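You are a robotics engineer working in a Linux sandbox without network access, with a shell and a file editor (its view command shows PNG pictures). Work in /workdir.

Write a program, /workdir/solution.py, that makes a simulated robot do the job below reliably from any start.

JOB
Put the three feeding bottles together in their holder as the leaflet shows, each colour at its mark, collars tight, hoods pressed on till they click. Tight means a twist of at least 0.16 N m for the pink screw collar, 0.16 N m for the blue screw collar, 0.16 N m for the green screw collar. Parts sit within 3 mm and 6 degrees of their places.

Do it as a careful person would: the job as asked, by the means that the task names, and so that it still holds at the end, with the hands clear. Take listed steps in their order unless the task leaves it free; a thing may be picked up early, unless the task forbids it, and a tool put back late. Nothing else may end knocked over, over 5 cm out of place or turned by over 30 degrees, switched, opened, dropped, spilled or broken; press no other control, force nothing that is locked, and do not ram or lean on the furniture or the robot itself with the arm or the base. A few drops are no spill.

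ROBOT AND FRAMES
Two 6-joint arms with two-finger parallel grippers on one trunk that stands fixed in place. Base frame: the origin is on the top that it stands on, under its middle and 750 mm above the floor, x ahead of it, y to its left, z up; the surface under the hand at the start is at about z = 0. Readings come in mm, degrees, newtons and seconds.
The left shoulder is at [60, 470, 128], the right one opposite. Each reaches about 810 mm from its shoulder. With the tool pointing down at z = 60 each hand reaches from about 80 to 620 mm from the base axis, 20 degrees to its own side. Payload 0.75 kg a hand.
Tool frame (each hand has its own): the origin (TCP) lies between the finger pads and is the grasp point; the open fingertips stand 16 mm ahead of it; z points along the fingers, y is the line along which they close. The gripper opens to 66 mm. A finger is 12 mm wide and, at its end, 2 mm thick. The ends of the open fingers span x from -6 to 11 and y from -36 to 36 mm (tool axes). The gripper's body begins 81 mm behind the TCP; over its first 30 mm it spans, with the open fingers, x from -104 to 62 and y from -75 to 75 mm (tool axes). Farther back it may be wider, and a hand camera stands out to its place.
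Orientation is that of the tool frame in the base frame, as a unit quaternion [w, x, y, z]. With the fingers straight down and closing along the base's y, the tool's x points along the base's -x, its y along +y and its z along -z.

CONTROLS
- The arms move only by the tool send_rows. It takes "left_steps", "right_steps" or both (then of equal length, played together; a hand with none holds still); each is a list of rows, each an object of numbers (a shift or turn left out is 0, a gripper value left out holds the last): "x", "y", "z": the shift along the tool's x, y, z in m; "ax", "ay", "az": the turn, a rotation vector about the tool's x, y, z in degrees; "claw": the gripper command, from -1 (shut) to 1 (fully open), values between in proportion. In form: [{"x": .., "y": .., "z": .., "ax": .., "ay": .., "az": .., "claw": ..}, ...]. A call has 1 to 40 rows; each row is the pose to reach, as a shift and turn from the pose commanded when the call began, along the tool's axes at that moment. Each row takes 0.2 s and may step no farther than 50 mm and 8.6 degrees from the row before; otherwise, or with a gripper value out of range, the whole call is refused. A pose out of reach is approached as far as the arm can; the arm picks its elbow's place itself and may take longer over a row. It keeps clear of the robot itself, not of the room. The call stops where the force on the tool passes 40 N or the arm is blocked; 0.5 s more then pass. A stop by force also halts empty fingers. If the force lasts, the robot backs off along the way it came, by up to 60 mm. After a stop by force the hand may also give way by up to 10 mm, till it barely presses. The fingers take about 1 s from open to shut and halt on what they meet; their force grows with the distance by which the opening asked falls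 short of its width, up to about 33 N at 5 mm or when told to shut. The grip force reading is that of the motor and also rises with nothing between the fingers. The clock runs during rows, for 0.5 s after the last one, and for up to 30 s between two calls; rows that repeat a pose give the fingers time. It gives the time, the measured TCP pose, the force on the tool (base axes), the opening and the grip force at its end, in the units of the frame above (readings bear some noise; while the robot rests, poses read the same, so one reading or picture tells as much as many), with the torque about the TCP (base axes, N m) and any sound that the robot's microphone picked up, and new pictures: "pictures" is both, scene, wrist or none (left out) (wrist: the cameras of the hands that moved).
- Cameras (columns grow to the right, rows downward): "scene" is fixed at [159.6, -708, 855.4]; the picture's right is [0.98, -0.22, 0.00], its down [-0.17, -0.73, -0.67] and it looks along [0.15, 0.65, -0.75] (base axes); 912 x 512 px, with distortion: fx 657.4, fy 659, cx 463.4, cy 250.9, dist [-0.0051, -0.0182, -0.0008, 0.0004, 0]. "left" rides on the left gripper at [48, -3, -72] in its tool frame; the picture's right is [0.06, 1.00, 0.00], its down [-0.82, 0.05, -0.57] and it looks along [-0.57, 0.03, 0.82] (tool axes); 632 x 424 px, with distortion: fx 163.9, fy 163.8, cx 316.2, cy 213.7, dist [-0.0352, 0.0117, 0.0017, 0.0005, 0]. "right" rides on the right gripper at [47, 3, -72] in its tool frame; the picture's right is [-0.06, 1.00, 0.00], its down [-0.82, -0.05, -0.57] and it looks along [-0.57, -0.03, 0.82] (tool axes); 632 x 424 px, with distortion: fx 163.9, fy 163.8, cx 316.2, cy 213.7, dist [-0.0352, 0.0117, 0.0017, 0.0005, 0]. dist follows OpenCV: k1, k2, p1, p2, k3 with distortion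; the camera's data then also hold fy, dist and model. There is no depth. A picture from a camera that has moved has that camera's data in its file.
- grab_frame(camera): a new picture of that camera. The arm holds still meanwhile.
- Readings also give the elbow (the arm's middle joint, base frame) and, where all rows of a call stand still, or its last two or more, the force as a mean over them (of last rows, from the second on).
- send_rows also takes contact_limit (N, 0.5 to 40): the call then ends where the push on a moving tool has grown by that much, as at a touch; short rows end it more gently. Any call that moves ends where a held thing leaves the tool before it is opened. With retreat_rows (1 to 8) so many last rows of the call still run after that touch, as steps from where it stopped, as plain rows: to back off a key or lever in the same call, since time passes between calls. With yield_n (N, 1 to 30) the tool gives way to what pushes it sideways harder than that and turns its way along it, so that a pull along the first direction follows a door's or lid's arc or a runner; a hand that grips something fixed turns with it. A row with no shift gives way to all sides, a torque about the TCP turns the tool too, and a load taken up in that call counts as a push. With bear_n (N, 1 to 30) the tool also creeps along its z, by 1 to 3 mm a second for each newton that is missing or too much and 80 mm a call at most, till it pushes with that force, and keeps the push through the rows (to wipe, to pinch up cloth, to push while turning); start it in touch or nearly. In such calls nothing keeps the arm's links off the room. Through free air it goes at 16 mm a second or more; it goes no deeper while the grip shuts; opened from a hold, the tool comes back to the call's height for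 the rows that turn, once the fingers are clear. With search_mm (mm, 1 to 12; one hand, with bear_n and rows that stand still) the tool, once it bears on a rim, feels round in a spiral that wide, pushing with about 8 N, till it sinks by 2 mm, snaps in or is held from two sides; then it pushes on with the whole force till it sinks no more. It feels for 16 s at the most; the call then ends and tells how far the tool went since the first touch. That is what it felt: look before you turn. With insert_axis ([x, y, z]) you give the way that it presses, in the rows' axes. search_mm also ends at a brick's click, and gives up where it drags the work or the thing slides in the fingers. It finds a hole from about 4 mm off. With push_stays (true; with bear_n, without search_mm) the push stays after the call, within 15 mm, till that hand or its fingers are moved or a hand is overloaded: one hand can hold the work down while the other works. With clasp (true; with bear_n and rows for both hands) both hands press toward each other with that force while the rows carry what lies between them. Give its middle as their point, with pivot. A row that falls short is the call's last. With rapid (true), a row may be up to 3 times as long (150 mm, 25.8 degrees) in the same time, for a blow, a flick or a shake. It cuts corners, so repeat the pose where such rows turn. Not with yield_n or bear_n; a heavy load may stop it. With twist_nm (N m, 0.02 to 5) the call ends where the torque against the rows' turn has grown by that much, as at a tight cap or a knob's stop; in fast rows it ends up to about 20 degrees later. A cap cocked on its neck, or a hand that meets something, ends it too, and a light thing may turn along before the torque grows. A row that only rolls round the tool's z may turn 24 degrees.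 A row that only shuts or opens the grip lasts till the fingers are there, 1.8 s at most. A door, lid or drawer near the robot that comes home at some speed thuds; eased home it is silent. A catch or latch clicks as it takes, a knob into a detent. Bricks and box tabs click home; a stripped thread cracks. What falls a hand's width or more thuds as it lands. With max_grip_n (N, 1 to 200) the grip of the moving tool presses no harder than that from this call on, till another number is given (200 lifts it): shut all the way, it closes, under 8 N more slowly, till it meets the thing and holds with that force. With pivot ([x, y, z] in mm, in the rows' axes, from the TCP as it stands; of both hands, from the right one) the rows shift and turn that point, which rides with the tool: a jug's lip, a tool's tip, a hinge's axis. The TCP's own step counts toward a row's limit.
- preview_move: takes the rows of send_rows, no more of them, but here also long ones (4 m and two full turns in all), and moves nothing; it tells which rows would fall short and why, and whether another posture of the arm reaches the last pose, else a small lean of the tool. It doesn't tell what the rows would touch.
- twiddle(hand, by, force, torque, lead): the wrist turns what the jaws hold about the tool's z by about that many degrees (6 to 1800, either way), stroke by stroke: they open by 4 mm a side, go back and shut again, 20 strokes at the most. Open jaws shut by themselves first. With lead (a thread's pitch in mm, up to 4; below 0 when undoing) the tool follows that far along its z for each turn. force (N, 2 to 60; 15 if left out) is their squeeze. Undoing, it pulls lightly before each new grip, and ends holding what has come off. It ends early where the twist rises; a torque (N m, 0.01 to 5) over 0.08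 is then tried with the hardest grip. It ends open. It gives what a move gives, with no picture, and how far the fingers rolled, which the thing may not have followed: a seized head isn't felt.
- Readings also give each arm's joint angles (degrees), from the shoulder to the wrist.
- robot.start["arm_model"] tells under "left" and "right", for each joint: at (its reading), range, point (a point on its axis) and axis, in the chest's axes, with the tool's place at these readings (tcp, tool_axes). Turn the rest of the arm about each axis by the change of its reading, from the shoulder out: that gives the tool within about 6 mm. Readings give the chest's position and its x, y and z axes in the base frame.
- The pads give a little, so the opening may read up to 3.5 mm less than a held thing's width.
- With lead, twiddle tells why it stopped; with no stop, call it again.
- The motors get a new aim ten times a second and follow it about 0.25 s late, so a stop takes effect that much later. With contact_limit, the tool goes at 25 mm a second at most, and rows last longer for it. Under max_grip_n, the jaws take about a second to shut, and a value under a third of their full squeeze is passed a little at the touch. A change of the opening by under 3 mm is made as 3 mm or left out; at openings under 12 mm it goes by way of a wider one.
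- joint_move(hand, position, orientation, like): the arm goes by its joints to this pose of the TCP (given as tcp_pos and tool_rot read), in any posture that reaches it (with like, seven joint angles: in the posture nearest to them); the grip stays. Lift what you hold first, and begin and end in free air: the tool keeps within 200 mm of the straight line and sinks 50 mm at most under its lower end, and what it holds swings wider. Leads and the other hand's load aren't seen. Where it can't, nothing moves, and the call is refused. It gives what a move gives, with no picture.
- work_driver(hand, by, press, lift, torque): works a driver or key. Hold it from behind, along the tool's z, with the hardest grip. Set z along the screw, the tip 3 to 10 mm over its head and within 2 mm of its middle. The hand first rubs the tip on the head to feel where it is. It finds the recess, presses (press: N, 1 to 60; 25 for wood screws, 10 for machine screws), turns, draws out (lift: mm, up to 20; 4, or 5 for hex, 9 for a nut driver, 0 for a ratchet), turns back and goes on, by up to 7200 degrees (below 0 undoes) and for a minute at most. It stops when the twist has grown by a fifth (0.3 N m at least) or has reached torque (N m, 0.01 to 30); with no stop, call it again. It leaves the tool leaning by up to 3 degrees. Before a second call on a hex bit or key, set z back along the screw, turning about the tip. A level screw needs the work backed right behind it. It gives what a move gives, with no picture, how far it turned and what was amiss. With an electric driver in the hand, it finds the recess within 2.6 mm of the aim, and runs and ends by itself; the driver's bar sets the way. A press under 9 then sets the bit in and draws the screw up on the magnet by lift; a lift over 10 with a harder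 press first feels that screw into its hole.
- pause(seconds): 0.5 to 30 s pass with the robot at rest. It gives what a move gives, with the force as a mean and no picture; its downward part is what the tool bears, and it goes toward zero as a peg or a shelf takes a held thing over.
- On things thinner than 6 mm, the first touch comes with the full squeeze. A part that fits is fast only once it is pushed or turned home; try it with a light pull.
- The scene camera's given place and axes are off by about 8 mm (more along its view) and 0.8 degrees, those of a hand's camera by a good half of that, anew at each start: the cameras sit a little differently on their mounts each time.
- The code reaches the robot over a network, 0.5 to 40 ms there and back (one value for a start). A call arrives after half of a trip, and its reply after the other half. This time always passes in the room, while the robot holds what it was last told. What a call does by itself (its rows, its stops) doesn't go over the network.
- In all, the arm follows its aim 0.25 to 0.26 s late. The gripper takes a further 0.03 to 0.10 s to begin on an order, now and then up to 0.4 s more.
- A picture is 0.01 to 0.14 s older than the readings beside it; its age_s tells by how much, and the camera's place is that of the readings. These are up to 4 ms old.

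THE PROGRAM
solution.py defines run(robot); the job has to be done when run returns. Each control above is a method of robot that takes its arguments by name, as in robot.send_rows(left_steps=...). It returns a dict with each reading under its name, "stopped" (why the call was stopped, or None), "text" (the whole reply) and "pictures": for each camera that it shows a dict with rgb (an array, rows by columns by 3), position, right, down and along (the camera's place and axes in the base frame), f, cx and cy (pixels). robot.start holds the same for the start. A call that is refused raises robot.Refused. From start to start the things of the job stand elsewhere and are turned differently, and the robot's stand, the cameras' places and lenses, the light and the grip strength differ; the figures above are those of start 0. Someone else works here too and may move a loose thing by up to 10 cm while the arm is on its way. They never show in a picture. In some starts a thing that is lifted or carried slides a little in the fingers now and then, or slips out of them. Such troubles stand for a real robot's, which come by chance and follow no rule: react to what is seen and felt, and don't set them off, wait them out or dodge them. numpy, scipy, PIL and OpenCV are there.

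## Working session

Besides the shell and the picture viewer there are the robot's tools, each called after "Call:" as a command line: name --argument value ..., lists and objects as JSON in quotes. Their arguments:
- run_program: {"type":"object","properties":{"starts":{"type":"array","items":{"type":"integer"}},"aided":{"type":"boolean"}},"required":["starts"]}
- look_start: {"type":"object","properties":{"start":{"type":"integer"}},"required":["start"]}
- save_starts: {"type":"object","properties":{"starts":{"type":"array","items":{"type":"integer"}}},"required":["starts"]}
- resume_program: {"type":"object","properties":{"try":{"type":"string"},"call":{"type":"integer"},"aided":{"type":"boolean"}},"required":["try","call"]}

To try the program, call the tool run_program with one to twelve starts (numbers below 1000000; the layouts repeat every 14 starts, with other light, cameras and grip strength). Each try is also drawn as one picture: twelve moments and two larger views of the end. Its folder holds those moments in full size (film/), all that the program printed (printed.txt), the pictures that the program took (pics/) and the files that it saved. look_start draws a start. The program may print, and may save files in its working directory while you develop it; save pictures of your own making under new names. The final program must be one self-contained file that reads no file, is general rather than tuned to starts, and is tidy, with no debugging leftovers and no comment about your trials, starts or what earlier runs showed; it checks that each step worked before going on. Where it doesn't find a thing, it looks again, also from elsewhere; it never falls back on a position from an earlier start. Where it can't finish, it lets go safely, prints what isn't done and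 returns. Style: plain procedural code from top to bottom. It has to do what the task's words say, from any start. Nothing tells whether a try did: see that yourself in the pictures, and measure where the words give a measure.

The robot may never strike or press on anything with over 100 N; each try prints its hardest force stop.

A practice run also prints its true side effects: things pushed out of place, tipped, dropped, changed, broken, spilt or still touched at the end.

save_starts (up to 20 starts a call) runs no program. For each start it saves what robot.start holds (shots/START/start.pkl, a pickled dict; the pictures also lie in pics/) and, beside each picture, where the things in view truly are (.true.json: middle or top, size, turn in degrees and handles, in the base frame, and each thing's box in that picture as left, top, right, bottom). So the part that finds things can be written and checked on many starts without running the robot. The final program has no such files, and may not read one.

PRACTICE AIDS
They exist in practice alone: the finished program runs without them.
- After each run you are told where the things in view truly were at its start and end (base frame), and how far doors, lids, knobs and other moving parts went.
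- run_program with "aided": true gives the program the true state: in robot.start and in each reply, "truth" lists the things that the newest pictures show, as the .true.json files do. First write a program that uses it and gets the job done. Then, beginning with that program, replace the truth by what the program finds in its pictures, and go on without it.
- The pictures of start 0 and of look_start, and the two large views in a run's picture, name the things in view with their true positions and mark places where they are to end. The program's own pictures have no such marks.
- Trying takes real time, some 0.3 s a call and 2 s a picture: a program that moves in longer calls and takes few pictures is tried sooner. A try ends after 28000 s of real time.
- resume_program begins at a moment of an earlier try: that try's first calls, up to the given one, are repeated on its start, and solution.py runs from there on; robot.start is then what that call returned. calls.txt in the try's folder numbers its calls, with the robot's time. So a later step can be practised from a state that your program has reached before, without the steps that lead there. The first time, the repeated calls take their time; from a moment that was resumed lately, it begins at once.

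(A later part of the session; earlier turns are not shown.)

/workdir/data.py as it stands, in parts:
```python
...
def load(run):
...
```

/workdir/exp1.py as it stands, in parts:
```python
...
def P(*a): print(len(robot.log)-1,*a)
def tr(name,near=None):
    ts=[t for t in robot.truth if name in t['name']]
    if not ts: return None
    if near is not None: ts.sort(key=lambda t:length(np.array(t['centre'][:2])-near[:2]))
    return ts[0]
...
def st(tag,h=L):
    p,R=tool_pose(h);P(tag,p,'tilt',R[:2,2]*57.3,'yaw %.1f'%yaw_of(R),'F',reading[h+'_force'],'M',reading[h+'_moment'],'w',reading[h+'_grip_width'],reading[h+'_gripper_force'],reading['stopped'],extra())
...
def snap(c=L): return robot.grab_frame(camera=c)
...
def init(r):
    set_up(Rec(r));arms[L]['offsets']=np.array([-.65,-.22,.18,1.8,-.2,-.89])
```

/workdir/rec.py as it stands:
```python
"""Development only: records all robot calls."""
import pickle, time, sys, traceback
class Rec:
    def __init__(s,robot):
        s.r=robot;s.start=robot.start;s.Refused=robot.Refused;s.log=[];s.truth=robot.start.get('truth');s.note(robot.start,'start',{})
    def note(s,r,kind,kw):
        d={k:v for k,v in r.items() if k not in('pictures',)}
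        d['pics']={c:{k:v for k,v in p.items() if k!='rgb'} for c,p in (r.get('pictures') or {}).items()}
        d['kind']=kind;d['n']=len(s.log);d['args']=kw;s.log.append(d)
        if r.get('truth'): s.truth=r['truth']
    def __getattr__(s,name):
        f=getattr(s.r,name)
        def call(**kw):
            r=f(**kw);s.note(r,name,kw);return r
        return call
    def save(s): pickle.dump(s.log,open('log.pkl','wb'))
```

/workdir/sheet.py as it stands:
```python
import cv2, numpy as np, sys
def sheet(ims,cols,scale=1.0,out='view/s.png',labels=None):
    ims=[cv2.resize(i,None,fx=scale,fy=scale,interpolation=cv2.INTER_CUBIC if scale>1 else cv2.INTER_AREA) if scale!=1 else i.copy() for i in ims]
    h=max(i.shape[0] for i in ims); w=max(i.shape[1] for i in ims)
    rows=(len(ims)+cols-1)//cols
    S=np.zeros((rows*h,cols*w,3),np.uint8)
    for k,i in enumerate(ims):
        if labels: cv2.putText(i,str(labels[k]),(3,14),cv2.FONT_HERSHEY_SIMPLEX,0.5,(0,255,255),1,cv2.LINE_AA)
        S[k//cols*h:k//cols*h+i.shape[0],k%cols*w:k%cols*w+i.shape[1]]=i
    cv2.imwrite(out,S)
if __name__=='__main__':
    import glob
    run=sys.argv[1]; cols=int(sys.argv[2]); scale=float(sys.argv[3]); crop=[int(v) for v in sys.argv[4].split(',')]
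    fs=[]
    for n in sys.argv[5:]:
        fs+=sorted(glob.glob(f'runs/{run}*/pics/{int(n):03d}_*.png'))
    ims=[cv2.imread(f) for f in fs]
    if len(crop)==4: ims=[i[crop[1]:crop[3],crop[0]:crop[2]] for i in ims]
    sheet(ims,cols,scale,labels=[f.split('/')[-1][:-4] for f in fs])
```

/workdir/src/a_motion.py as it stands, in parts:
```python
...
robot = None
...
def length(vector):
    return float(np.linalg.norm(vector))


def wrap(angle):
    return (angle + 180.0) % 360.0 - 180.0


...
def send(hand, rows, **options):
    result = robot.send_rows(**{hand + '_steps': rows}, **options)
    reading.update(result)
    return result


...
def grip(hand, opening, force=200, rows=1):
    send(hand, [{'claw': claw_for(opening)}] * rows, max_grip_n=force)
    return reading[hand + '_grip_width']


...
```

```bash
cd /workdir
python3 sheet.py 007 5 1.5 196,40,436,300 9 12 15 22 29 35 51 53 64 71 73 100 105 112 116 123 144 157 164 166
```

```text
(no output)
```

View /workdir/view/s.png

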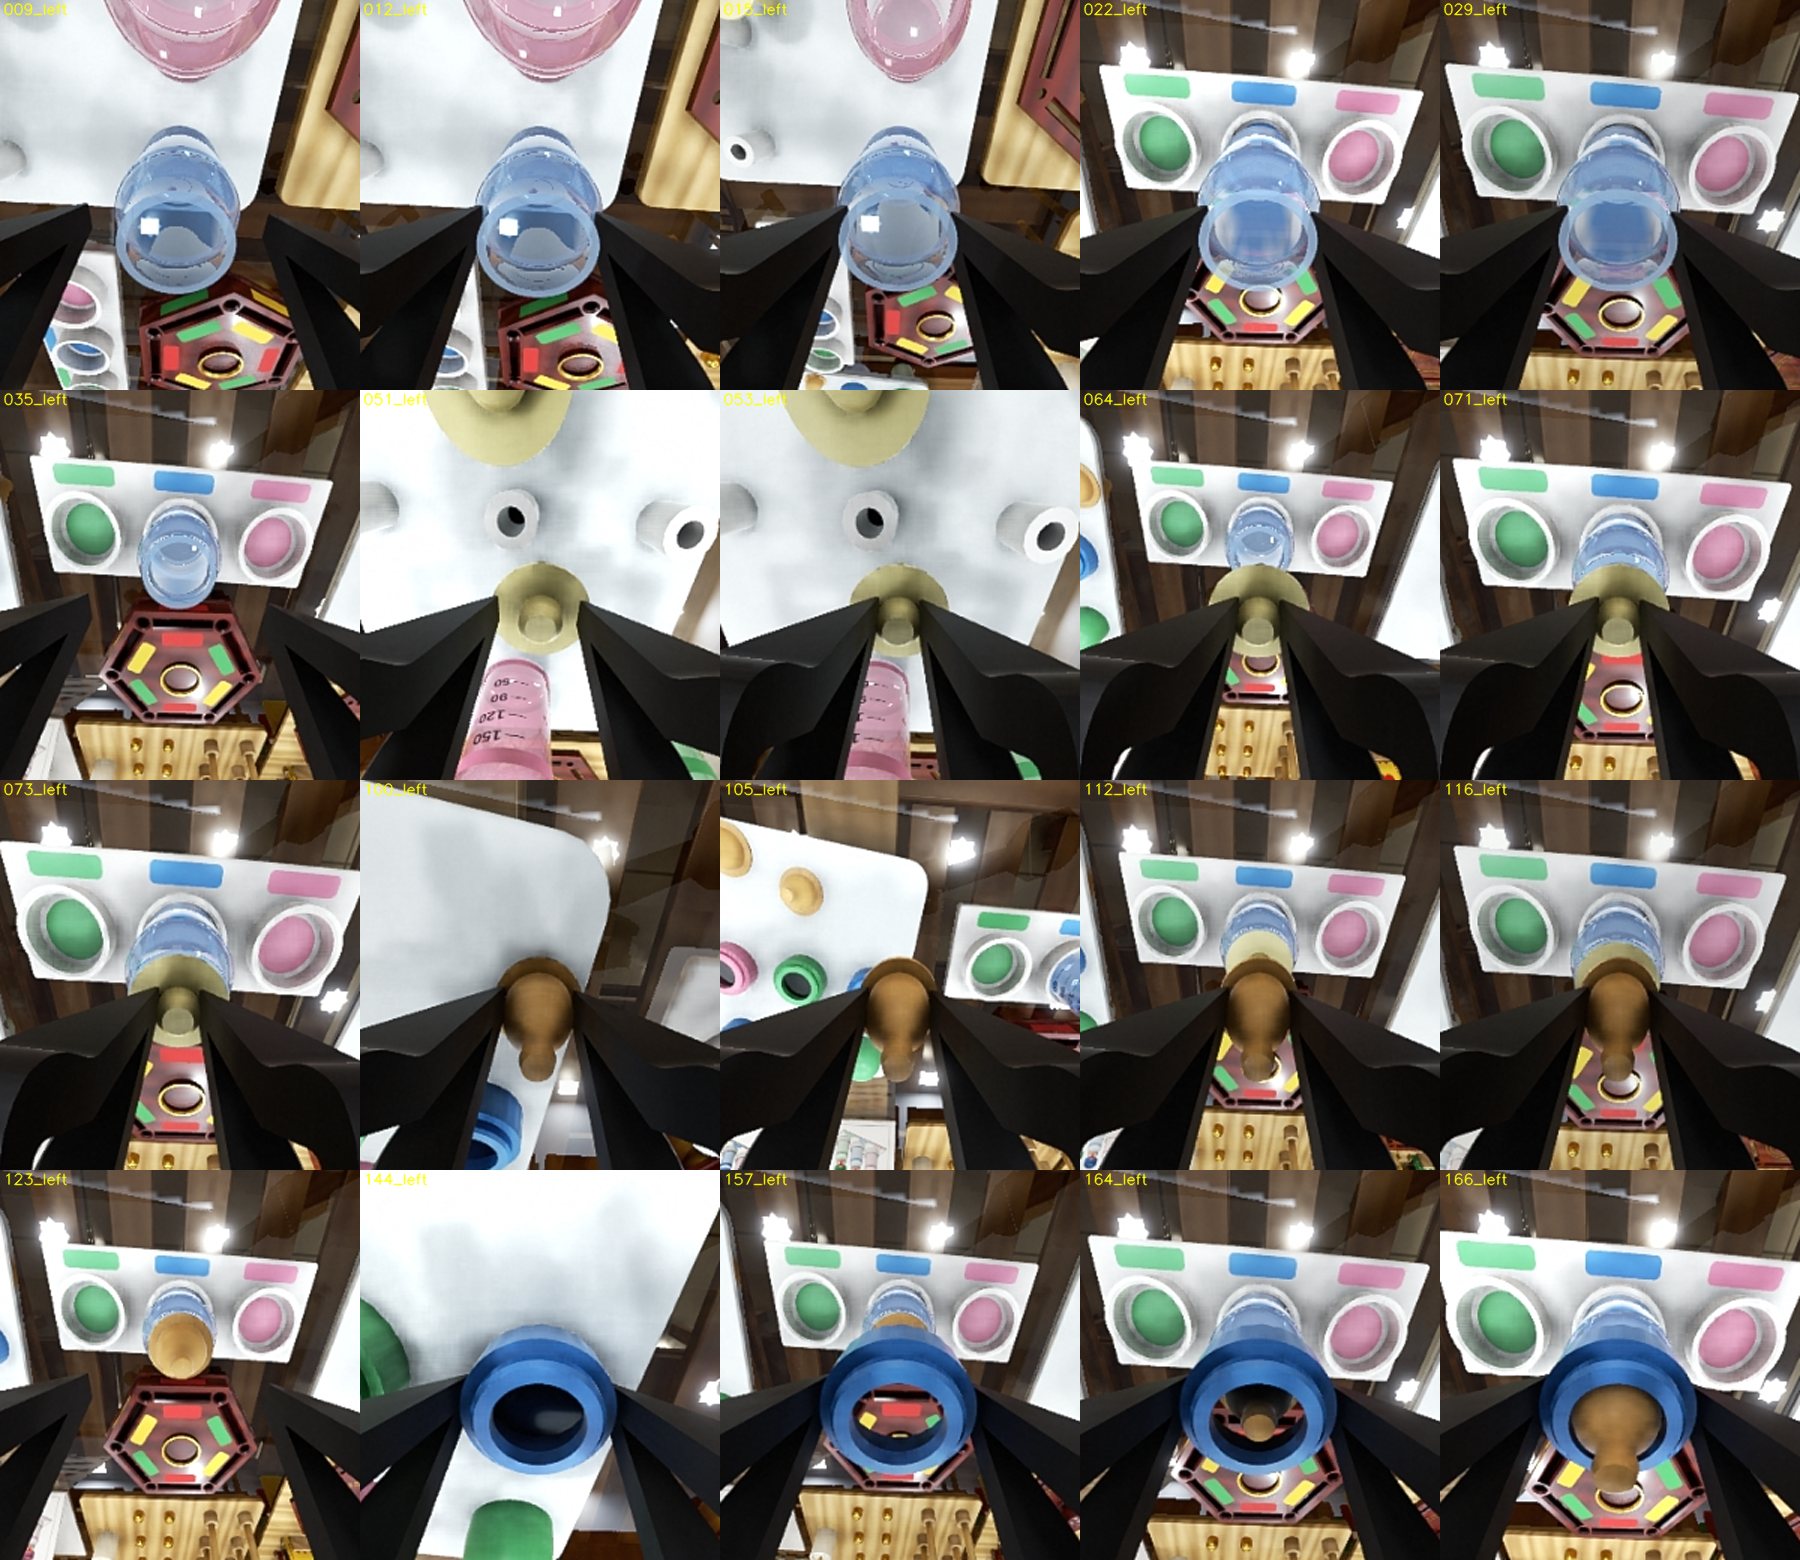

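```bash
cd /workdir && python3 sheet.py 007 3 3 226,20,406,240 39 81 127
cat > solution.py <<'EOF'
exec(open('/workdir/exp1.py').read())
def run(r):
    init(r)
    try: job()
    finally: robot.save()
def state():
    snap();P(*[(t['name'][:9],t['centre'],t['yaw'],t['tilt']) for t in robot.truth if length(np.array(t['centre'][:2])-[274,167])<20])
def job():
    st('begin');state()
    grip(L,0,200);st('hard')
    for k in range(4):
        send(L,[{'az':-10*(i+1)} for i in range(3)] if k<2 else [{'az':10*(i+1)} for i in range(3)],bear_n=4);st('turn');state()
    for k in range(7):
        send(L,[{'az':10*(i+1)} for i in range(3)],bear_n=4);st('turn');state()
EOF
```

```text
(no output)
```

View /workdir/view/s.png

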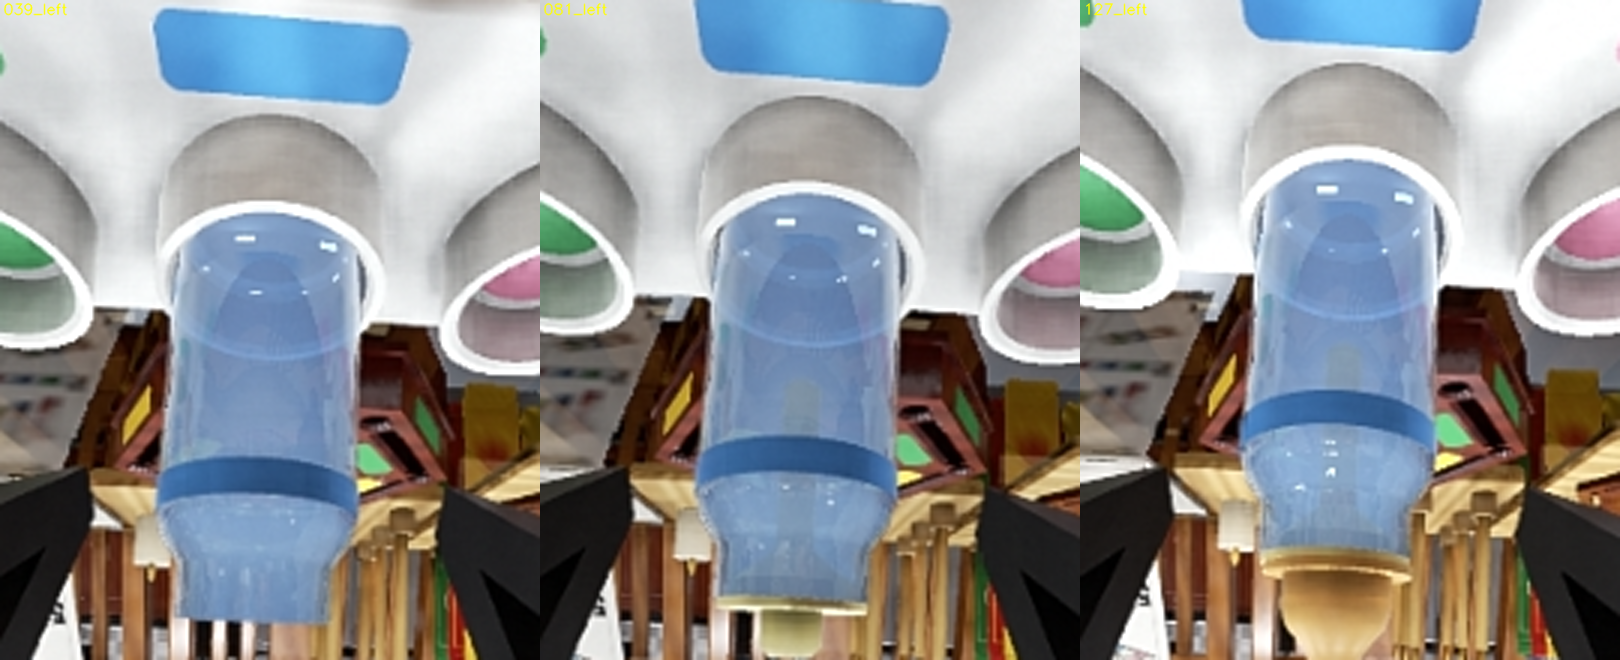

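Call:
resume_program --try "007_start6" --call 143 --aided true

```text
start 6: the program ran to its end; ended at 156 s after 24 calls; force stops 0; side effects: bb collar1 is still touched; picture: runs/008_start6/film.png
truly, at the start (base frame, mm): bottle holder middle [268.0, 167.0, 17.0], turned -91.0 degrees; pink feeding bottle middle [370.0, 445.0, 64.0], turned -90.0 degrees; air vent tube middle [213.0, 444.0, 45.0], turned -15.0 degrees; rubber teat middle [242.0, -13.0, 28.0], turned 48.0 degrees; blue feeding bottle middle [370.0, 370.0, 64.0], turned -90.0 degrees; air vent tube middle [279.0, 459.0, 45.0], turned -75.0 degrees; rubber teat middle [217.0, -105.0, 28.0], turned -98.0 degrees; green feeding bottle middle [372.0, 535.0, 64.0], turned 128.0 degrees; air vent tube middle [181.0, 539.0, 37.0], turned -58.0 degrees; rubber teat middle [188.0, -162.0, 28.0], turned -109.0 degrees; pink screw collar middle [289.0, -190.0, 21.0], turned -98.0 degrees; pink teat hood middle [388.0, -128.0, 29.0], turned -98.0 degrees; blue screw collar middle [309.0, -41.0, 21.0], turned -98.0 degrees; blue teat hood middle [378.0, -202.0, 29.0], turned -98.0 degrees; green screw collar middle [299.0, -116.0, 21.0], turned -98.0 degrees; green teat hood middle [398.0, -53.0, 29.0], turned -98.0 degrees
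truly, at the end (base frame, mm): bottle holder middle [268.0, 167.0, 17.0], turned -91.0 degrees; pink feeding bottle middle [370.0, 445.0, 64.0], turned -90.0 degrees; air vent tube middle [213.0, 444.0, 45.0], turned -15.0 degrees; rubber teat middle [273.0, 166.0, 144.0], turned 64.0 degrees; blue feeding bottle middle [274.0, 167.0, 67.0], turned 10.0 degrees; rubber teat middle [217.0, -105.0, 28.0], turned -98.0 degrees; green feeding bottle middle [372.0, 535.0, 64.0], turned 128.0 degrees; air vent tube middle [181.0, 539.0, 37.0], turned -58.0 degrees; rubber teat middle [188.0, -162.0, 28.0], turned -109.0 degrees; pink screw collar middle [289.0, -190.0, 21.0], turned -98.0 degrees; pink teat hood middle [388.0, -128.0, 29.0], turned -98.0 degrees; blue screw collar middle [274.0, 167.0, 126.0], turned 54.0 degrees; blue teat hood middle [378.0, -202.0, 29.0], turned -98.0 degrees; green screw collar middle [299.0, -116.0, 21.0], turned -98.0 degrees; green teat hood middle [398.0, -53.0, 29.0], turned -98.0 degrees; lantern base middle [426.0, 176.0, 20.0], turned -88.0 degrees
28.0], -97.0, 0)
11 turn [274.28 165.84 134.93] tilt [ 0.45 -0.43] yaw -29.4 F [0.6, -1.8, 5.8] M [0.08, 0.06, 0.02] w 49.3 27.5 None []
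12 ('bottle ho', [268.0, 167.0, 17.0], -91.0, 0) ('rubber te', [273.0, 166.0, 144.0], 90.0, 0) ('blue feed', [273.0, 167.0, 67.0], 36.0, 0) ('air vent ', [273.0, 166.0, 100.0], -33.0, 0) ('blue scre', [273.0, 167.0, 128.0], -126.0, 0)
13 turn [273.88 165.14 134.43] tilt [ 0.35 -0.38] yaw -59.2 F [0.1, -1.4, 6.4] M [-0.04, 0.21, 0.09] w 49.3 27.1 None []
14 ('bottle ho', [268.0, 167.0, 17.0], -91.0, 0) ('rubber te', [272.0, 166.0, 144.0], 88.0, 0) ('blue feed', [273.0, 167.0, 67.0], 35.0, 0) ('air vent ', [273.0, 166.0, 100.0], -35.0, 0) ('blue scre', [273.0, 167.0, 127.0], -156.0, 0)
15 turn [273.69 164.74 134.34] tilt [ 0.42 -0.58] yaw -89.2 F [1.6, -3.1, 7.4] M [0.03, 0.34, 0.07] w 49.3 26.9 None []
16 ('bottle ho', [268.0, 167.0, 17.0], -91.0, 0) ('rubber te', [273.0, 166.0, 145.0], 79.0, 0) ('blue feed', [273.0, 167.0, 67.0], 25.0, 0) ('air vent ', [273.0, 166.0, 100.0], -44.0, 0) ('blue scre', [273.0, 167.0, 127.0], 174.0, 0)
17 turn [272.88 165.22 134.25] tilt [ 0.16 -0.46] yaw -119.5 F [0.0, -1.1, 4.9] M [0.08, 0.11, 0.06] w 49.3 26.8 None []
18 ('bottle ho', [268.0, 167.0, 17.0], -91.0, 0) ('rubber te', [272.0, 167.0, 145.0], 69.0, 0) ('blue feed', [273.0, 167.0, 67.0], 16.0, 0) ('air vent ', [273.0, 166.0, 100.0], -54.0, 0) ('blue scre', [273.0, 167.0, 127.0], 143.0, 0)
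19 turn [272.88 165.24 133.74] tilt [ 0.29 -0.38] yaw -149.9 F [0.3, -1.2, 7.9] M [0.15, 0.13, 0.05] w 49.3 26.8 None []
20 ('bottle ho', [268.0, 167.0, 17.0], -91.0, 0) ('rubber te', [272.0, 166.0, 144.0], 68.0, 0) ('blue feed', [273.0, 166.0, 67.0], 15.0, 0) ('air vent ', [273.0, 166.0, 100.0], -55.0, 0) ('blue scre', [273.0, 167.0, 127.0], 113.0, 0)
21 turn [272.97 165.54 133.63] tilt [ 0.32 -0.35] yaw -179.7 F [0.6, -2.8, 6.1] M [0.15, 0.05, 0.03] w 49.3 27.2 None []
22 ('bottle ho', [268.0, 167.0, 17.0], -91.0, 0) ('rubber te', [273.0, 166.0, 144.0], 68.0, 0) ('blue feed', [273.0, 166.0, 67.0], 14.0, 0) ('air vent ', [273.0, 166.0, 100.0], -55.0, 0) ('blue scre', [273.0, 167.0, 126.0], 84.0, 0)
23 turn [273.38 165.94 133.43] tilt [ 0.34 -0.4 ] yaw 150.5 F [-0.5, -0.7, 5.7] M [0.11, 0.03, 0.07] w 49.3 27.3 None []
24 ('bottle ho', [268.0, 167.0, 17.0], -91.0, 0) ('rubber te', [273.0, 166.0, 144.0], 64.0, 0) ('blue feed', [274.0, 166.0, 67.0], 10.0, 0) ('air vent ', [273.0, 166.0, 100.0], -59.0, 0) ('blue scre', [274.0, 167.0, 126.0], 54.0, 0)
```

```bash
cd /workdir && head -12 runs/008*/printed.txt | cut -c1-260; ls runs/008*/ ; head -3 runs/008*/calls.txt; tail -2 runs/008*/calls.txt
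cat > solution.py <<'EOF'
exec(open('/workdir/exp1.py').read())
def run(r):
    init(r)
    try: job()
    finally: robot.save()
def state():
    snap();P(*[(t['name'][:9],t['centre'],t['yaw'],t['tilt']) for t in robot.truth if length(np.array(t['centre'][:2])-[274,167])<20 and 'air' not in t['name'] and 'rubb' not in t['name']])
def job():
    for s in range(3):
        grip(L,62)
        send(L,[{'az':-22*(i+1)} for i in range(11)]);st('back');grip(L,0,200);state()
        for k in range(4):
            send(L,[{'az':10*(i+1)} for i in range(6)],bear_n=4);st('turn');state()
EOF
```

```text
0 begin [274.16 166.62 135.52] tilt [ 0.2  -0.14] yaw 0.1 F [-0.9, -0.1, -1.7] M [-0.3, -0.19, 0.03] w 49.6 16.6 None ['taken']
1 ('bottle ho', [268.0, 167.0, 17.0], -91.0, 0) ('rubber te', [272.0, 167.0, 145.0], 54.0, 0) ('blue feed', [273.0, 167.0, 67.0], 0.0, 0) ('air vent ', [272.0, 167.0, 100.0], -69.0, 0) ('blue scre', [273.0, 168.0, 128.0], -97.0, 0)
2 hard [273.95 166.72 135.62] tilt [ 0.2  -0.02] yaw 0.1 F [0.3, -0.2, -2.6] M [-0.36, -0.2, -0.04] w 49.3 27.4 None []
3 turn [274.06 166.62 135.32] tilt [ 0.23 -0.17] yaw 29.6 F [0.5, -1.3, 9.1] M [0.28, 0.37, -0.06] w 49.3 27.5 None []
4 ('bottle ho', [268.0, 167.0, 17.0], -91.0, 0) ('rubber te', [273.0, 166.0, 144.0], 82.0, 0) ('blue feed', [273.0, 167.0, 67.0], 28.0, 0) ('air vent ', [273.0, 166.0, 100.0], -41.0, 0) ('blue scre', [273.0, 167.0, 128.0], -68.0, 0)
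5 turn [273.95 166.72 135.42] tilt [ 0.19 -0.06] yaw 59.6 F [0.6, 0.2, 2.5] M [-0.11, 0.01, -0.05] w 49.3 27.0 None []
6 ('bottle ho', [268.0, 167.0, 17.0], -91.0, 0) ('rubber te', [273.0, 166.0, 145.0], 110.0, 0) ('blue feed', [273.0, 167.0, 67.0], 57.0, 0) ('air vent ', [273.0, 166.0, 100.0], -13.0, 0) ('blue scre', [273.0, 167.0, 128.0], -38.0, 0)
7 turn [274.37 166.03 135.34] tilt [ 0.29 -0.38] yaw 30.4 F [0.6, -1.2, 6.5] M [0.11, 0.07, 0.03] w 49.3 27.3 None []
8 ('bottle ho', [268.0, 167.0, 17.0], -91.0, 0) ('rubber te', [273.0, 166.0, 145.0], 98.0, 0) ('blue feed', [273.0, 166.0, 67.0], 44.0, 0) ('air vent ', [273.0, 166.0, 100.0], -25.0, 0) ('blue scre', [273.0, 166.0, 128.0], -67.0, 0)
9 turn [274.38 165.83 135.14] tilt [ 0.32 -0.47] yaw 0.5 F [0.8, -2.1, 6.4] M [0.19, 0.12, 0.1] w 49.3 27.7 None []
10 ('bottle ho', [268.0, 167.0, 17.0], -91.0, 0) ('rubber te', [273.0, 166.0, 145.0], 97.0, 0) ('blue feed', [273.0, 166.0, 67.0], 44.0, 0) ('air vent ', [273.0, 166.0, 100.0], -26.0, 0) ('blue scre', [273.0, 167.0, 128.0], -97.0, 0)
11 turn [274.28 165.84 134.93] tilt [ 0.45 -0.43] yaw -29.4 F [0.6, -1.8, 5.8] M [0.08, 0.06, 0.02] w 49.3 27.5 None []
calls.txt
film
film.png
log.pkl
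pics
printed.txt
solution.py
1 3.6 s send_rows
2 5.0 s send_rows
3 5.7 s send_rows
166 156.4 s send_rows
167 156.5 s grab_frame
```

Call:
resume_program --try "008_start6" --call 167 --aided true

```text
start 6: the program ran to its end; ended at 197 s after 36 calls; force stops 0; side effects: bb collar1 is still touched; picture: runs/009_start6/film.png
truly, at the start (base frame, mm): bottle holder middle [268.0, 167.0, 17.0], turned -91.0 degrees; pink feeding bottle middle [370.0, 445.0, 64.0], turned -90.0 degrees; air vent tube middle [213.0, 444.0, 45.0], turned -15.0 degrees; rubber teat middle [242.0, -13.0, 28.0], turned 48.0 degrees; blue feeding bottle middle [370.0, 370.0, 64.0], turned -90.0 degrees; air vent tube middle [279.0, 459.0, 45.0], turned -75.0 degrees; rubber teat middle [217.0, -105.0, 28.0], turned -98.0 degrees; green feeding bottle middle [372.0, 535.0, 64.0], turned 128.0 degrees; air vent tube middle [181.0, 539.0, 37.0], turned -58.0 degrees; rubber teat middle [188.0, -162.0, 28.0], turned -109.0 degrees; pink screw collar middle [289.0, -190.0, 21.0], turned -98.0 degrees; pink teat hood middle [388.0, -128.0, 29.0], turned -98.0 degrees; blue screw collar middle [309.0, -41.0, 21.0], turned -98.0 degrees; blue teat hood middle [378.0, -202.0, 29.0], turned -98.0 degrees; green screw collar middle [299.0, -116.0, 21.0], turned -98.0 degrees; green teat hood middle [398.0, -53.0, 29.0], turned -98.0 degrees
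truly, at the end (base frame, mm): bottle holder middle [268.0, 167.0, 17.0], turned -91.0 degrees; pink feeding bottle middle [370.0, 445.0, 64.0], turned -90.0 degrees; air vent tube middle [213.0, 444.0, 45.0], turned -15.0 degrees; rubber teat middle [273.0, 167.0, 144.0], turned 3.0 degrees; blue feeding bottle middle [274.0, 166.0, 67.0], turned -50.0 degrees; rubber teat middle [217.0, -105.0, 28.0], turned -98.0 degrees; green feeding bottle middle [372.0, 535.0, 64.0], turned 128.0 degrees; air vent tube middle [181.0, 539.0, 37.0], turned -58.0 degrees; rubber teat middle [188.0, -162.0, 28.0], turned -109.0 degrees; pink screw collar middle [289.0, -190.0, 21.0], turned -98.0 degrees; pink teat hood middle [388.0, -128.0, 29.0], turned -98.0 degrees; blue screw collar middle [274.0, 166.0, 124.0], turned 56.0 degrees; blue teat hood middle [378.0, -202.0, 29.0], turned -98.0 degrees; green screw collar middle [299.0, -116.0, 21.0], turned -98.0 degrees; green teat hood middle [398.0, -53.0, 29.0], turned -98.0 degrees; lantern base middle [426.0, 176.0, 20.0], turned -88.0 degrees
6 ('bottle ho', [268.0, 167.0, 17.0], -91.0, 0) ('blue feed', [274.0, 167.0, 67.0], -60.0, 0) ('blue scre', [273.0, 167.0, 125.0], 175.0, 0)
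17 turn [274.31 165.66 127.43] tilt [ 0.44 -0.37] yaw -25.7 F [0.1, -1.6, 5.4] M [0.05, 0.01, 0.03] w 49.6 27.8 None []
18 ('bottle ho', [268.0, 167.0, 17.0], -91.0, 0) ('blue feed', [273.0, 167.0, 67.0], -70.0, 0) ('blue scre', [273.0, 167.0, 124.0], 115.0, 0)
19 turn [274.02 165.47 127.13] tilt [ 0.49 -0.43] yaw -85.4 F [1.3, -0.8, 4.3] M [-0.09, 0.08, 0.02] w 49.6 27.8 None []
20 ('bottle ho', [268.0, 167.0, 17.0], -91.0, 0) ('blue feed', [274.0, 167.0, 67.0], -85.0, 0) ('blue scre', [273.0, 167.0, 124.0], 55.0, 0)
21 turn [273.53 165.36 126.75] tilt [ 0.34 -0.53] yaw -145.1 F [1.5, -2.0, 10.9] M [0.32, 0.24, 0.1] w 49.6 28.0 None []
22 ('bottle ho', [268.0, 167.0, 17.0], -91.0, 0) ('blue feed', [274.0, 166.0, 67.0], -111.0, 0) ('blue scre', [274.0, 167.0, 124.0], -4.0, 0)
23 turn [273.7  166.46 126.73] tilt [ 0.35 -0.23] yaw 154.6 F [-0.6, 0.6, 4.6] M [-0.01, 0.01, 0.02] w 49.6 27.8 None []
24 ('bottle ho', [268.0, 167.0, 17.0], -91.0, 0) ('blue feed', [274.0, 167.0, 67.0], -171.0, 0) ('blue scre', [274.0, 167.0, 124.0], -65.0, 0)
26 back [273.6  167.65 125.02] tilt [ 0.3  -0.05] yaw 35.7 F [0.3, -0.5, 1.0] M [0.05, 0.02, 0.01] w 61.6 0.1 None []
28 ('bottle ho', [268.0, 167.0, 17.0], -91.0, 0) ('blue feed', [273.0, 168.0, 67.0], -171.0, 1) ('blue scre', [273.0, 169.0, 124.0], -65.0, 1)
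29 turn [273.72 166.76 124.54] tilt [ 0.31 -0.31] yaw -23.2 F [-1.6, 1.5, 3.4] M [-0.03, -0.08, 0.05] w 49.8 27.9 None []
30 ('bottle ho', [268.0, 167.0, 17.0], -91.0, 0) ('blue feed', [273.0, 167.0, 67.0], 130.0, 1) ('blue scre', [273.0, 168.0, 124.0], -124.0, 1)
31 turn [274.43 166.47 124.53] tilt [ 0.48 -0.4 ] yaw -83.3 F [0.7, -1.7, 6.9] M [0.14, 0.06, 0.05] w 49.8 27.8 None []
32 ('bottle ho', [268.0, 167.0, 17.0], -91.0, 0) ('blue feed', [274.0, 167.0, 67.0], 69.0, 0) ('blue scre', [274.0, 167.0, 124.0], 176.0, 0)
33 turn [273.44 165.36 124.65] tilt [ 0.37 -0.61] yaw -143.5 F [0.1, -1.2, 6.4] M [0.12, 0.09, 0.05] w 49.8 27.5 None []
34 ('bottle ho', [268.0, 167.0, 17.0], -91.0, 0) ('blue feed', [273.0, 166.0, 67.0], 9.0, 0) ('blue scre', [273.0, 166.0, 124.0], 115.0, 0)
35 turn [274.34 165.28 124.64] tilt [ 0.61 -0.59] yaw 156.9 F [1.2, -2.6, 9.2] M [0.07, 0.2, 0.11] w 49.8 27.5 None []
36 ('bottle ho', [268.0, 167.0, 17.0], -91.0, 0) ('blue feed', [274.0, 166.0, 67.0], -50.0, 0) ('blue scre', [274.0, 166.0, 124.0], 56.0, 0)
```

```bash
cd /workdir && cat runs/009*/printed.txt | sed "s/('bottle ho', \[268.0, 167.0, 17.0\], -91.0, 0)//" | cut -c1-260; tail -1 runs/009*/calls.txt
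```

```text
2 back [274.47 167.05 131.6 ] tilt [ 0.44 -0.07] yaw 31.9 F [-0.7, -0.2, 1.3] M [0.04, 0.09, 0.0] w 62.2 0.1 None []
4  ('blue feed', [273.0, 167.0, 67.0], 10.0, 0) ('blue scre', [273.0, 168.0, 126.0], 54.0, 0)
5 turn [274.51 165.85 131.04] tilt [ 0.51 -0.65] yaw -27.5 F [1.1, -1.4, 10.1] M [0.36, 0.14, 0.05] w 49.4 28.1 None []
6  ('blue feed', [273.0, 167.0, 67.0], 4.0, 0) ('blue scre', [273.0, 167.0, 126.0], -6.0, 0)
7 turn [273.41 164.46 130.34] tilt [ 0.5  -0.63] yaw -87.7 F [0.4, -1.6, 13.4] M [0.11, 0.22, 0.04] w 49.4 27.9 None []
8  ('blue feed', [273.0, 167.0, 67.0], -11.0, 0) ('blue scre', [273.0, 167.0, 125.0], -66.0, 0)
9 turn [273.2  165.65 130.03] tilt [ 0.42 -0.42] yaw -147.6 F [0.9, -1.9, 9.3] M [0.27, 0.22, 0.02] w 49.4 27.8 None []
10  ('blue feed', [274.0, 167.0, 67.0], -33.0, 0) ('blue scre', [274.0, 167.0, 125.0], -126.0, 0)
11 turn [273.4  166.05 129.73] tilt [ 0.34 -0.37] yaw 152.4 F [-0.6, -0.1, 6.9] M [0.24, 0.1, 0.05] w 49.4 27.9 None []
12  ('blue feed', [274.0, 166.0, 67.0], -60.0, 0) ('blue scre', [274.0, 166.0, 125.0], 175.0, 0)
14 back [274.3  166.55 128.12] tilt [ 0.35 -0.19] yaw 33.7 F [-0.2, 0.9, 0.9] M [-0.06, 0.0, -0.02] w 61.4 0.1 None []
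16  ('blue feed', [274.0, 167.0, 67.0], -60.0, 0) ('blue scre', [273.0, 167.0, 125.0], 175.0, 0)
17 turn [274.31 165.66 127.43] tilt [ 0.44 -0.37] yaw -25.7 F [0.1, -1.6, 5.4] M [0.05, 0.01, 0.03] w 49.6 27.8 None []
18  ('blue feed', [273.0, 167.0, 67.0], -70.0, 0) ('blue scre', [273.0, 167.0, 124.0], 115.0, 0)
19 turn [274.02 165.47 127.13] tilt [ 0.49 -0.43] yaw -85.4 F [1.3, -0.8, 4.3] M [-0.09, 0.08, 0.02] w 49.6 27.8 None []
20  ('blue feed', [274.0, 167.0, 67.0], -85.0, 0) ('blue scre', [273.0, 167.0, 124.0], 55.0, 0)
21 turn [273.53 165.36 126.75] tilt [ 0.34 -0.53] yaw -145.1 F [1.5, -2.0, 10.9] M [0.32, 0.24, 0.1] w 49.6 28.0 None []
22  ('blue feed', [274.0, 166.0, 67.0], -111.0, 0) ('blue scre', [274.0, 167.0, 124.0], -4.0, 0)
23 turn [273.7  166.46 126.73] tilt [ 0.35 -0.23] yaw 154.6 F [-0.6, 0.6, 4.6] M [-0.01, 0.01, 0.02] w 49.6 27.8 None []
24  ('blue feed', [274.0, 167.0, 67.0], -171.0, 0) ('blue scre', [274.0, 167.0, 124.0], -65.0, 0)
26 back [273.6  167.65 125.02] tilt [ 0.3  -0.05] yaw 35.7 F [0.3, -0.5, 1.0] M [0.05, 0.02, 0.01] w 61.6 0.1 None []
28  ('blue feed', [273.0, 168.0, 67.0], -171.0, 1) ('blue scre', [273.0, 169.0, 124.0], -65.0, 1)
29 turn [273.72 166.76 124.54] tilt [ 0.31 -0.31] yaw -23.2 F [-1.6, 1.5, 3.4] M [-0.03, -0.08, 0.05] w 49.8 27.9 None []
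30  ('blue feed', [273.0, 167.0, 67.0], 130.0, 1) ('blue scre', [273.0, 168.0, 124.0], -124.0, 1)
31 turn [274.43 166.47 124.53] tilt [ 0.48 -0.4 ] yaw -83.3 F [0.7, -1.7, 6.9] M [0.14, 0.06, 0.05] w 49.8 27.8 None []
32  ('blue feed', [274.0, 167.0, 67.0], 69.0, 0) ('blue scre', [274.0, 167.0, 124.0], 176.0, 0)
33 turn [273.44 165.36 124.65] tilt [ 0.37 -0.61] yaw -143.5 F [0.1, -1.2, 6.4] M [0.12, 0.09, 0.05] w 49.8 27.5 None []
34  ('blue feed', [273.0, 166.0, 67.0], 9.0, 0) ('blue scre', [273.0, 166.0, 124.0], 115.0, 0)
35 turn [274.34 165.28 124.64] tilt [ 0.61 -0.59] yaw 156.9 F [1.2, -2.6, 9.2] M [0.07, 0.2, 0.11] w 49.8 27.5 None []
36  ('blue feed', [274.0, 166.0, 67.0], -50.0, 0) ('blue scre', [274.0, 166.0, 124.0], 56.0, 0)
203 196.6 s grab_frame
```

```bash
cd /workdir && cat > solution.py <<'EOF'
exec(open('/workdir/exp1.py').read())
def run(r):
    init(r)
    try: job()
    finally: robot.save()
def state():
    snap();a=tr('blue scr');b=tr('blue feed');c=tr('holder');P('      rel',wrap(a['yaw']-b['yaw']),a['centre'],a['yaw'],b['centre'],b['tilt'],c['centre'],c['yaw'])
def job():
    grip(L,62)
    send(L,[{'az':-22*(i+1),'z':-.004} for i in range(11)]);st('back')
    for k in range(4):
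        send(L,[{'az':3*(i+1)} for i in range(4)]);st('free')
    grip(L,0,200);state()
    for n in (6,12,18,24,30):
        for k in range(3):
            send(L,[{'az':2*(i+1)} for i in range(6)],bear_n=n,push_stays=True);st('turn%d'%n)
        state()
EOF
```

```text
(no output)
```

Call:
resume_program --try "009_start6" --call 203 --aided true

```text
start 6: the program crashed; ended at 199 s after 2 calls; force stops 0; side effects: none; picture: runs/010_start6/film.png
truly, at the start (base frame, mm): bottle holder middle [268.0, 167.0, 17.0], turned -91.0 degrees; pink feeding bottle middle [370.0, 445.0, 64.0], turned -90.0 degrees; air vent tube middle [213.0, 444.0, 45.0], turned -15.0 degrees; rubber teat middle [242.0, -13.0, 28.0], turned 48.0 degrees; blue feeding bottle middle [370.0, 370.0, 64.0], turned -90.0 degrees; air vent tube middle [279.0, 459.0, 45.0], turned -75.0 degrees; rubber teat middle [217.0, -105.0, 28.0], turned -98.0 degrees; green feeding bottle middle [372.0, 535.0, 64.0], turned 128.0 degrees; air vent tube middle [181.0, 539.0, 37.0], turned -58.0 degrees; rubber teat middle [188.0, -162.0, 28.0], turned -109.0 degrees; pink screw collar middle [289.0, -190.0, 21.0], turned -98.0 degrees; pink teat hood middle [388.0, -128.0, 29.0], turned -98.0 degrees; blue screw collar middle [309.0, -41.0, 21.0], turned -98.0 degrees; blue teat hood middle [378.0, -202.0, 29.0], turned -98.0 degrees; green screw collar middle [299.0, -116.0, 21.0], turned -98.0 degrees; green teat hood middle [398.0, -53.0, 29.0], turned -98.0 degrees
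truly, at the end (base frame, mm): bottle holder middle [268.0, 167.0, 17.0], turned -91.0 degrees; pink feeding bottle middle [370.0, 445.0, 64.0], turned -90.0 degrees; air vent tube middle [213.0, 444.0, 45.0], turned -15.0 degrees; rubber teat middle [274.0, 167.0, 145.0], turned 3.0 degrees; blue feeding bottle middle [274.0, 166.0, 67.0], turned -51.0 degrees; rubber teat middle [217.0, -105.0, 28.0], turned -98.0 degrees; green feeding bottle middle [372.0, 535.0, 64.0], turned 128.0 degrees; air vent tube middle [181.0, 539.0, 37.0], turned -58.0 degrees; rubber teat middle [188.0, -162.0, 28.0], turned -109.0 degrees; pink screw collar middle [289.0, -190.0, 21.0], turned -98.0 degrees; pink teat hood middle [388.0, -128.0, 29.0], turned -98.0 degrees; blue screw collar middle [274.0, 166.0, 124.0], turned 56.0 degrees; blue teat hood middle [378.0, -202.0, 29.0], turned -98.0 degrees; green screw collar middle [299.0, -116.0, 21.0], turned -98.0 degrees; green teat hood middle [398.0, -53.0, 29.0], turned -98.0 degrees; lantern base middle [426.0, 176.0, 20.0], turned -88.0 degrees
Traceback (most recent call last):
  File "solution.py", line 4, in run
    try: job()
         ~~~^^
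  File "solution.py", line 10, in job
    send(L,[{'az':-22*(i+1),'z':-.004} for i in range(11)]);st('back')
    ~~~~^^^^^^^^^^^^^^^^^^^^^^^^^^^^^^^^^^^^^^^^^^^^^^^^^^^
  File "<string>", line 148, in send
  File "/workdir/rec.py", line 14, in call
    r=f(**kw);s.note(r,name,kw);return r
Refused: row 1 steps farther than a row can; nothing moved
```

```bash
cd /workdir && cat runs/010*/printed.txt | cut -c1-260; tail -1 runs/010*/calls.txt
```

```text
Traceback (most recent call last):
  File "solution.py", line 4, in run
    try: job()
         ~~~^^
  File "solution.py", line 10, in job
    send(L,[{'az':-22*(i+1),'z':-.004} for i in range(11)]);st('back')
    ~~~~^^^^^^^^^^^^^^^^^^^^^^^^^^^^^^^^^^^^^^^^^^^^^^^^^^^
  File "<string>", line 148, in send
  File "/workdir/rec.py", line 14, in call
    r=f(**kw);s.note(r,name,kw);return r
Refused: row 1 steps farther than a row can; nothing moved
204 198.8 s send_rows
```

```bash
cd /workdir && sed -i "s/send(L,\[{'az':-22\*(i+1),'z':-.004} for i in range(11)\])/send(L,[{'z':-.005}]);send(L,[{'az':-22*(i+1)} for i in range(12)])/" solution.py
```

```text
(no output)
```

Call:
resume_program --try "009_start6" --call 203 --aided true

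```text
start 6: the program ran to its end; ended at 236 s after 29 calls; force stops 0; side effects: bb bottle1 is still touched; bb collar1 is still touched; picture: runs/011_start6/film.png
truly, at the start (base frame, mm): bottle holder middle [268.0, 167.0, 17.0], turned -91.0 degrees; pink feeding bottle middle [370.0, 445.0, 64.0], turned -90.0 degrees; air vent tube middle [213.0, 444.0, 45.0], turned -15.0 degrees; rubber teat middle [242.0, -13.0, 28.0], turned 48.0 degrees; blue feeding bottle middle [370.0, 370.0, 64.0], turned -90.0 degrees; air vent tube middle [279.0, 459.0, 45.0], turned -75.0 degrees; rubber teat middle [217.0, -105.0, 28.0], turned -98.0 degrees; green feeding bottle middle [372.0, 535.0, 64.0], turned 128.0 degrees; air vent tube middle [181.0, 539.0, 37.0], turned -58.0 degrees; rubber teat middle [188.0, -162.0, 28.0], turned -109.0 degrees; pink screw collar middle [289.0, -190.0, 21.0], turned -98.0 degrees; pink teat hood middle [388.0, -128.0, 29.0], turned -98.0 degrees; blue screw collar middle [309.0, -41.0, 21.0], turned -98.0 degrees; blue teat hood middle [378.0, -202.0, 29.0], turned -98.0 degrees; green screw collar middle [299.0, -116.0, 21.0], turned -98.0 degrees; green teat hood middle [398.0, -53.0, 29.0], turned -98.0 degrees
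truly, at the end (base frame, mm): bottle holder middle [268.0, 167.0, 17.0], turned -91.0 degrees; pink feeding bottle middle [370.0, 445.0, 64.0], turned -90.0 degrees; air vent tube middle [213.0, 444.0, 45.0], turned -15.0 degrees; rubber teat middle [276.0, 167.0, 144.0], turned -150.0 degrees; blue feeding bottle middle [275.0, 166.0, 67.0], turned 155.0 degrees; rubber teat middle [217.0, -105.0, 28.0], turned -98.0 degrees; green feeding bottle middle [372.0, 535.0, 64.0], turned 128.0 degrees; air vent tube middle [181.0, 539.0, 37.0], turned -58.0 degrees; rubber teat middle [188.0, -162.0, 28.0], turned -109.0 degrees; pink screw collar middle [289.0, -190.0, 21.0], turned -98.0 degrees; pink teat hood middle [388.0, -128.0, 29.0], turned -98.0 degrees; blue screw collar middle [275.0, 166.0, 123.0], turned -123.0 degrees; blue teat hood middle [378.0, -202.0, 29.0], turned -98.0 degrees; green screw collar middle [299.0, -116.0, 21.0], turned -98.0 degrees; green teat hood middle [398.0, -53.0, 29.0], turned -98.0 degrees; lantern base middle [426.0, 176.0, 20.0], turned -88.0 degrees
37] yaw 12.5 F [-1.1, 2.5, -0.7] M [-0.12, -0.09, 0.03] w 61.8 0.1 None []
9       rel 106.0 [273.0, 170.0, 124.0] 54.0 [273.0, 169.0, 68.0] 2 [268.0, 167.0, 17.0] -91.0
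10 turn6 [274.41 167.08 123.71] tilt [ 0.56 -0.1 ] yaw 0.9 F [-0.6, 0.7, 7.9] M [0.09, -0.1, 0.06] w 49.6 27.0 None []
11 turn6 [274.41 167.28 123.7 ] tilt [ 0.56 -0.06] yaw -11.1 F [0.4, -1.0, 9.1] M [0.32, 0.09, 0.05] w 49.6 27.5 None []
12 turn6 [275.12 167.19 123.51] tilt [ 0.67 -0.26] yaw -23.2 F [0.9, -0.1, 10.0] M [0.24, -0.11, 0.08] w 49.6 27.7 None []
13       rel 107.0 [276.0, 168.0, 124.0] 19.0 [275.0, 168.0, 67.0] 1 [268.0, 167.0, 17.0] -91.0
14 turn12 [275.75 166.7  123.42] tilt [ 0.91 -0.73] yaw -34.2 F [-0.8, 1.3, 13.0] M [0.02, -0.15, 0.18] w 49.6 26.7 None []
15 turn12 [275.25 166.29 123.42] tilt [ 0.82 -0.67] yaw -46.8 F [-1.8, -0.2, 14.4] M [0.05, -0.04, 0.16] w 49.6 27.0 None []
16 turn12 [275.16 165.9  123.33] tilt [ 0.82 -0.74] yaw -59.0 F [-0.7, 1.0, 12.2] M [0.13, 0.05, 0.1] w 49.6 27.4 None []
17       rel 100.0 [276.0, 165.0, 124.0] -17.0 [275.0, 166.0, 67.0] 1 [268.0, 167.0, 17.0] -91.0
18 turn18 [275.5  164.9  123.16] tilt [ 1.05 -1.47] yaw -69.6 F [-1.5, 1.7, 20.5] M [-0.04, 0.29, 0.3] w 49.6 27.5 None []
19 turn18 [275.   164.71 123.06] tilt [ 1.06 -1.46] yaw -81.5 F [-2.9, 1.6, 20.4] M [-0.08, 0.29, 0.3] w 49.6 26.7 None []
20 turn18 [274.59 164.91 123.15] tilt [ 1.02 -1.38] yaw -93.9 F [-2.0, 2.5, 22.4] M [0.07, 0.41, 0.25] w 49.6 27.1 None []
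21       rel 87.0 [274.0, 164.0, 124.0] -52.0 [274.0, 165.0, 67.0] 2 [268.0, 167.0, 17.0] -91.0
22 turn24 [277.76 163.95 121.96] tilt [ 1.67 -2.11] yaw -106.1 F [-2.6, 3.5, 24.9] M [0.0, 0.06, 0.27] w 49.8 27.2 None []
23 turn24 [276.85 164.75 119.16] tilt [ 1.51 -1.9 ] yaw -118.1 F [-4.2, 7.0, 23.1] M [-0.16, 0.23, 0.17] w 49.1 25.9 None []
24 turn24 [276.85 165.75 118.45] tilt [ 1.48 -1.75] yaw -129.4 F [-4.0, 5.7, 25.0] M [-0.01, 0.31, 0.31] w 49.1 25.9 None []
25       rel 81.0 [275.0, 165.0, 124.0] -87.0 [275.0, 166.0, 67.0] 1 [268.0, 167.0, 17.0] -91.0
26 turn30 [276.86 165.74 117.67] tilt [ 1.37 -1.93] yaw -141.6 F [-2.7, 5.2, 27.8] M [0.37, 0.39, 0.25] w 49.1 26.1 None []
27 turn30 [277.16 165.84 117.36] tilt [ 1.42 -1.79] yaw -153.0 F [-3.7, 4.7, 32.1] M [0.47, 0.53, 0.34] w 49.1 25.2 None []
28 turn30 [277.46 165.86 117.14] tilt [ 1.64 -1.81] yaw -165.7 F [-5.4, 6.4, 32.3] M [0.58, 0.29, 0.28] w 49.0 25.3 None []
29       rel 82.0 [275.0, 166.0, 123.0] -123.0 [275.0, 166.0, 67.0] 0 [268.0, 167.0, 17.0] -91.0
```

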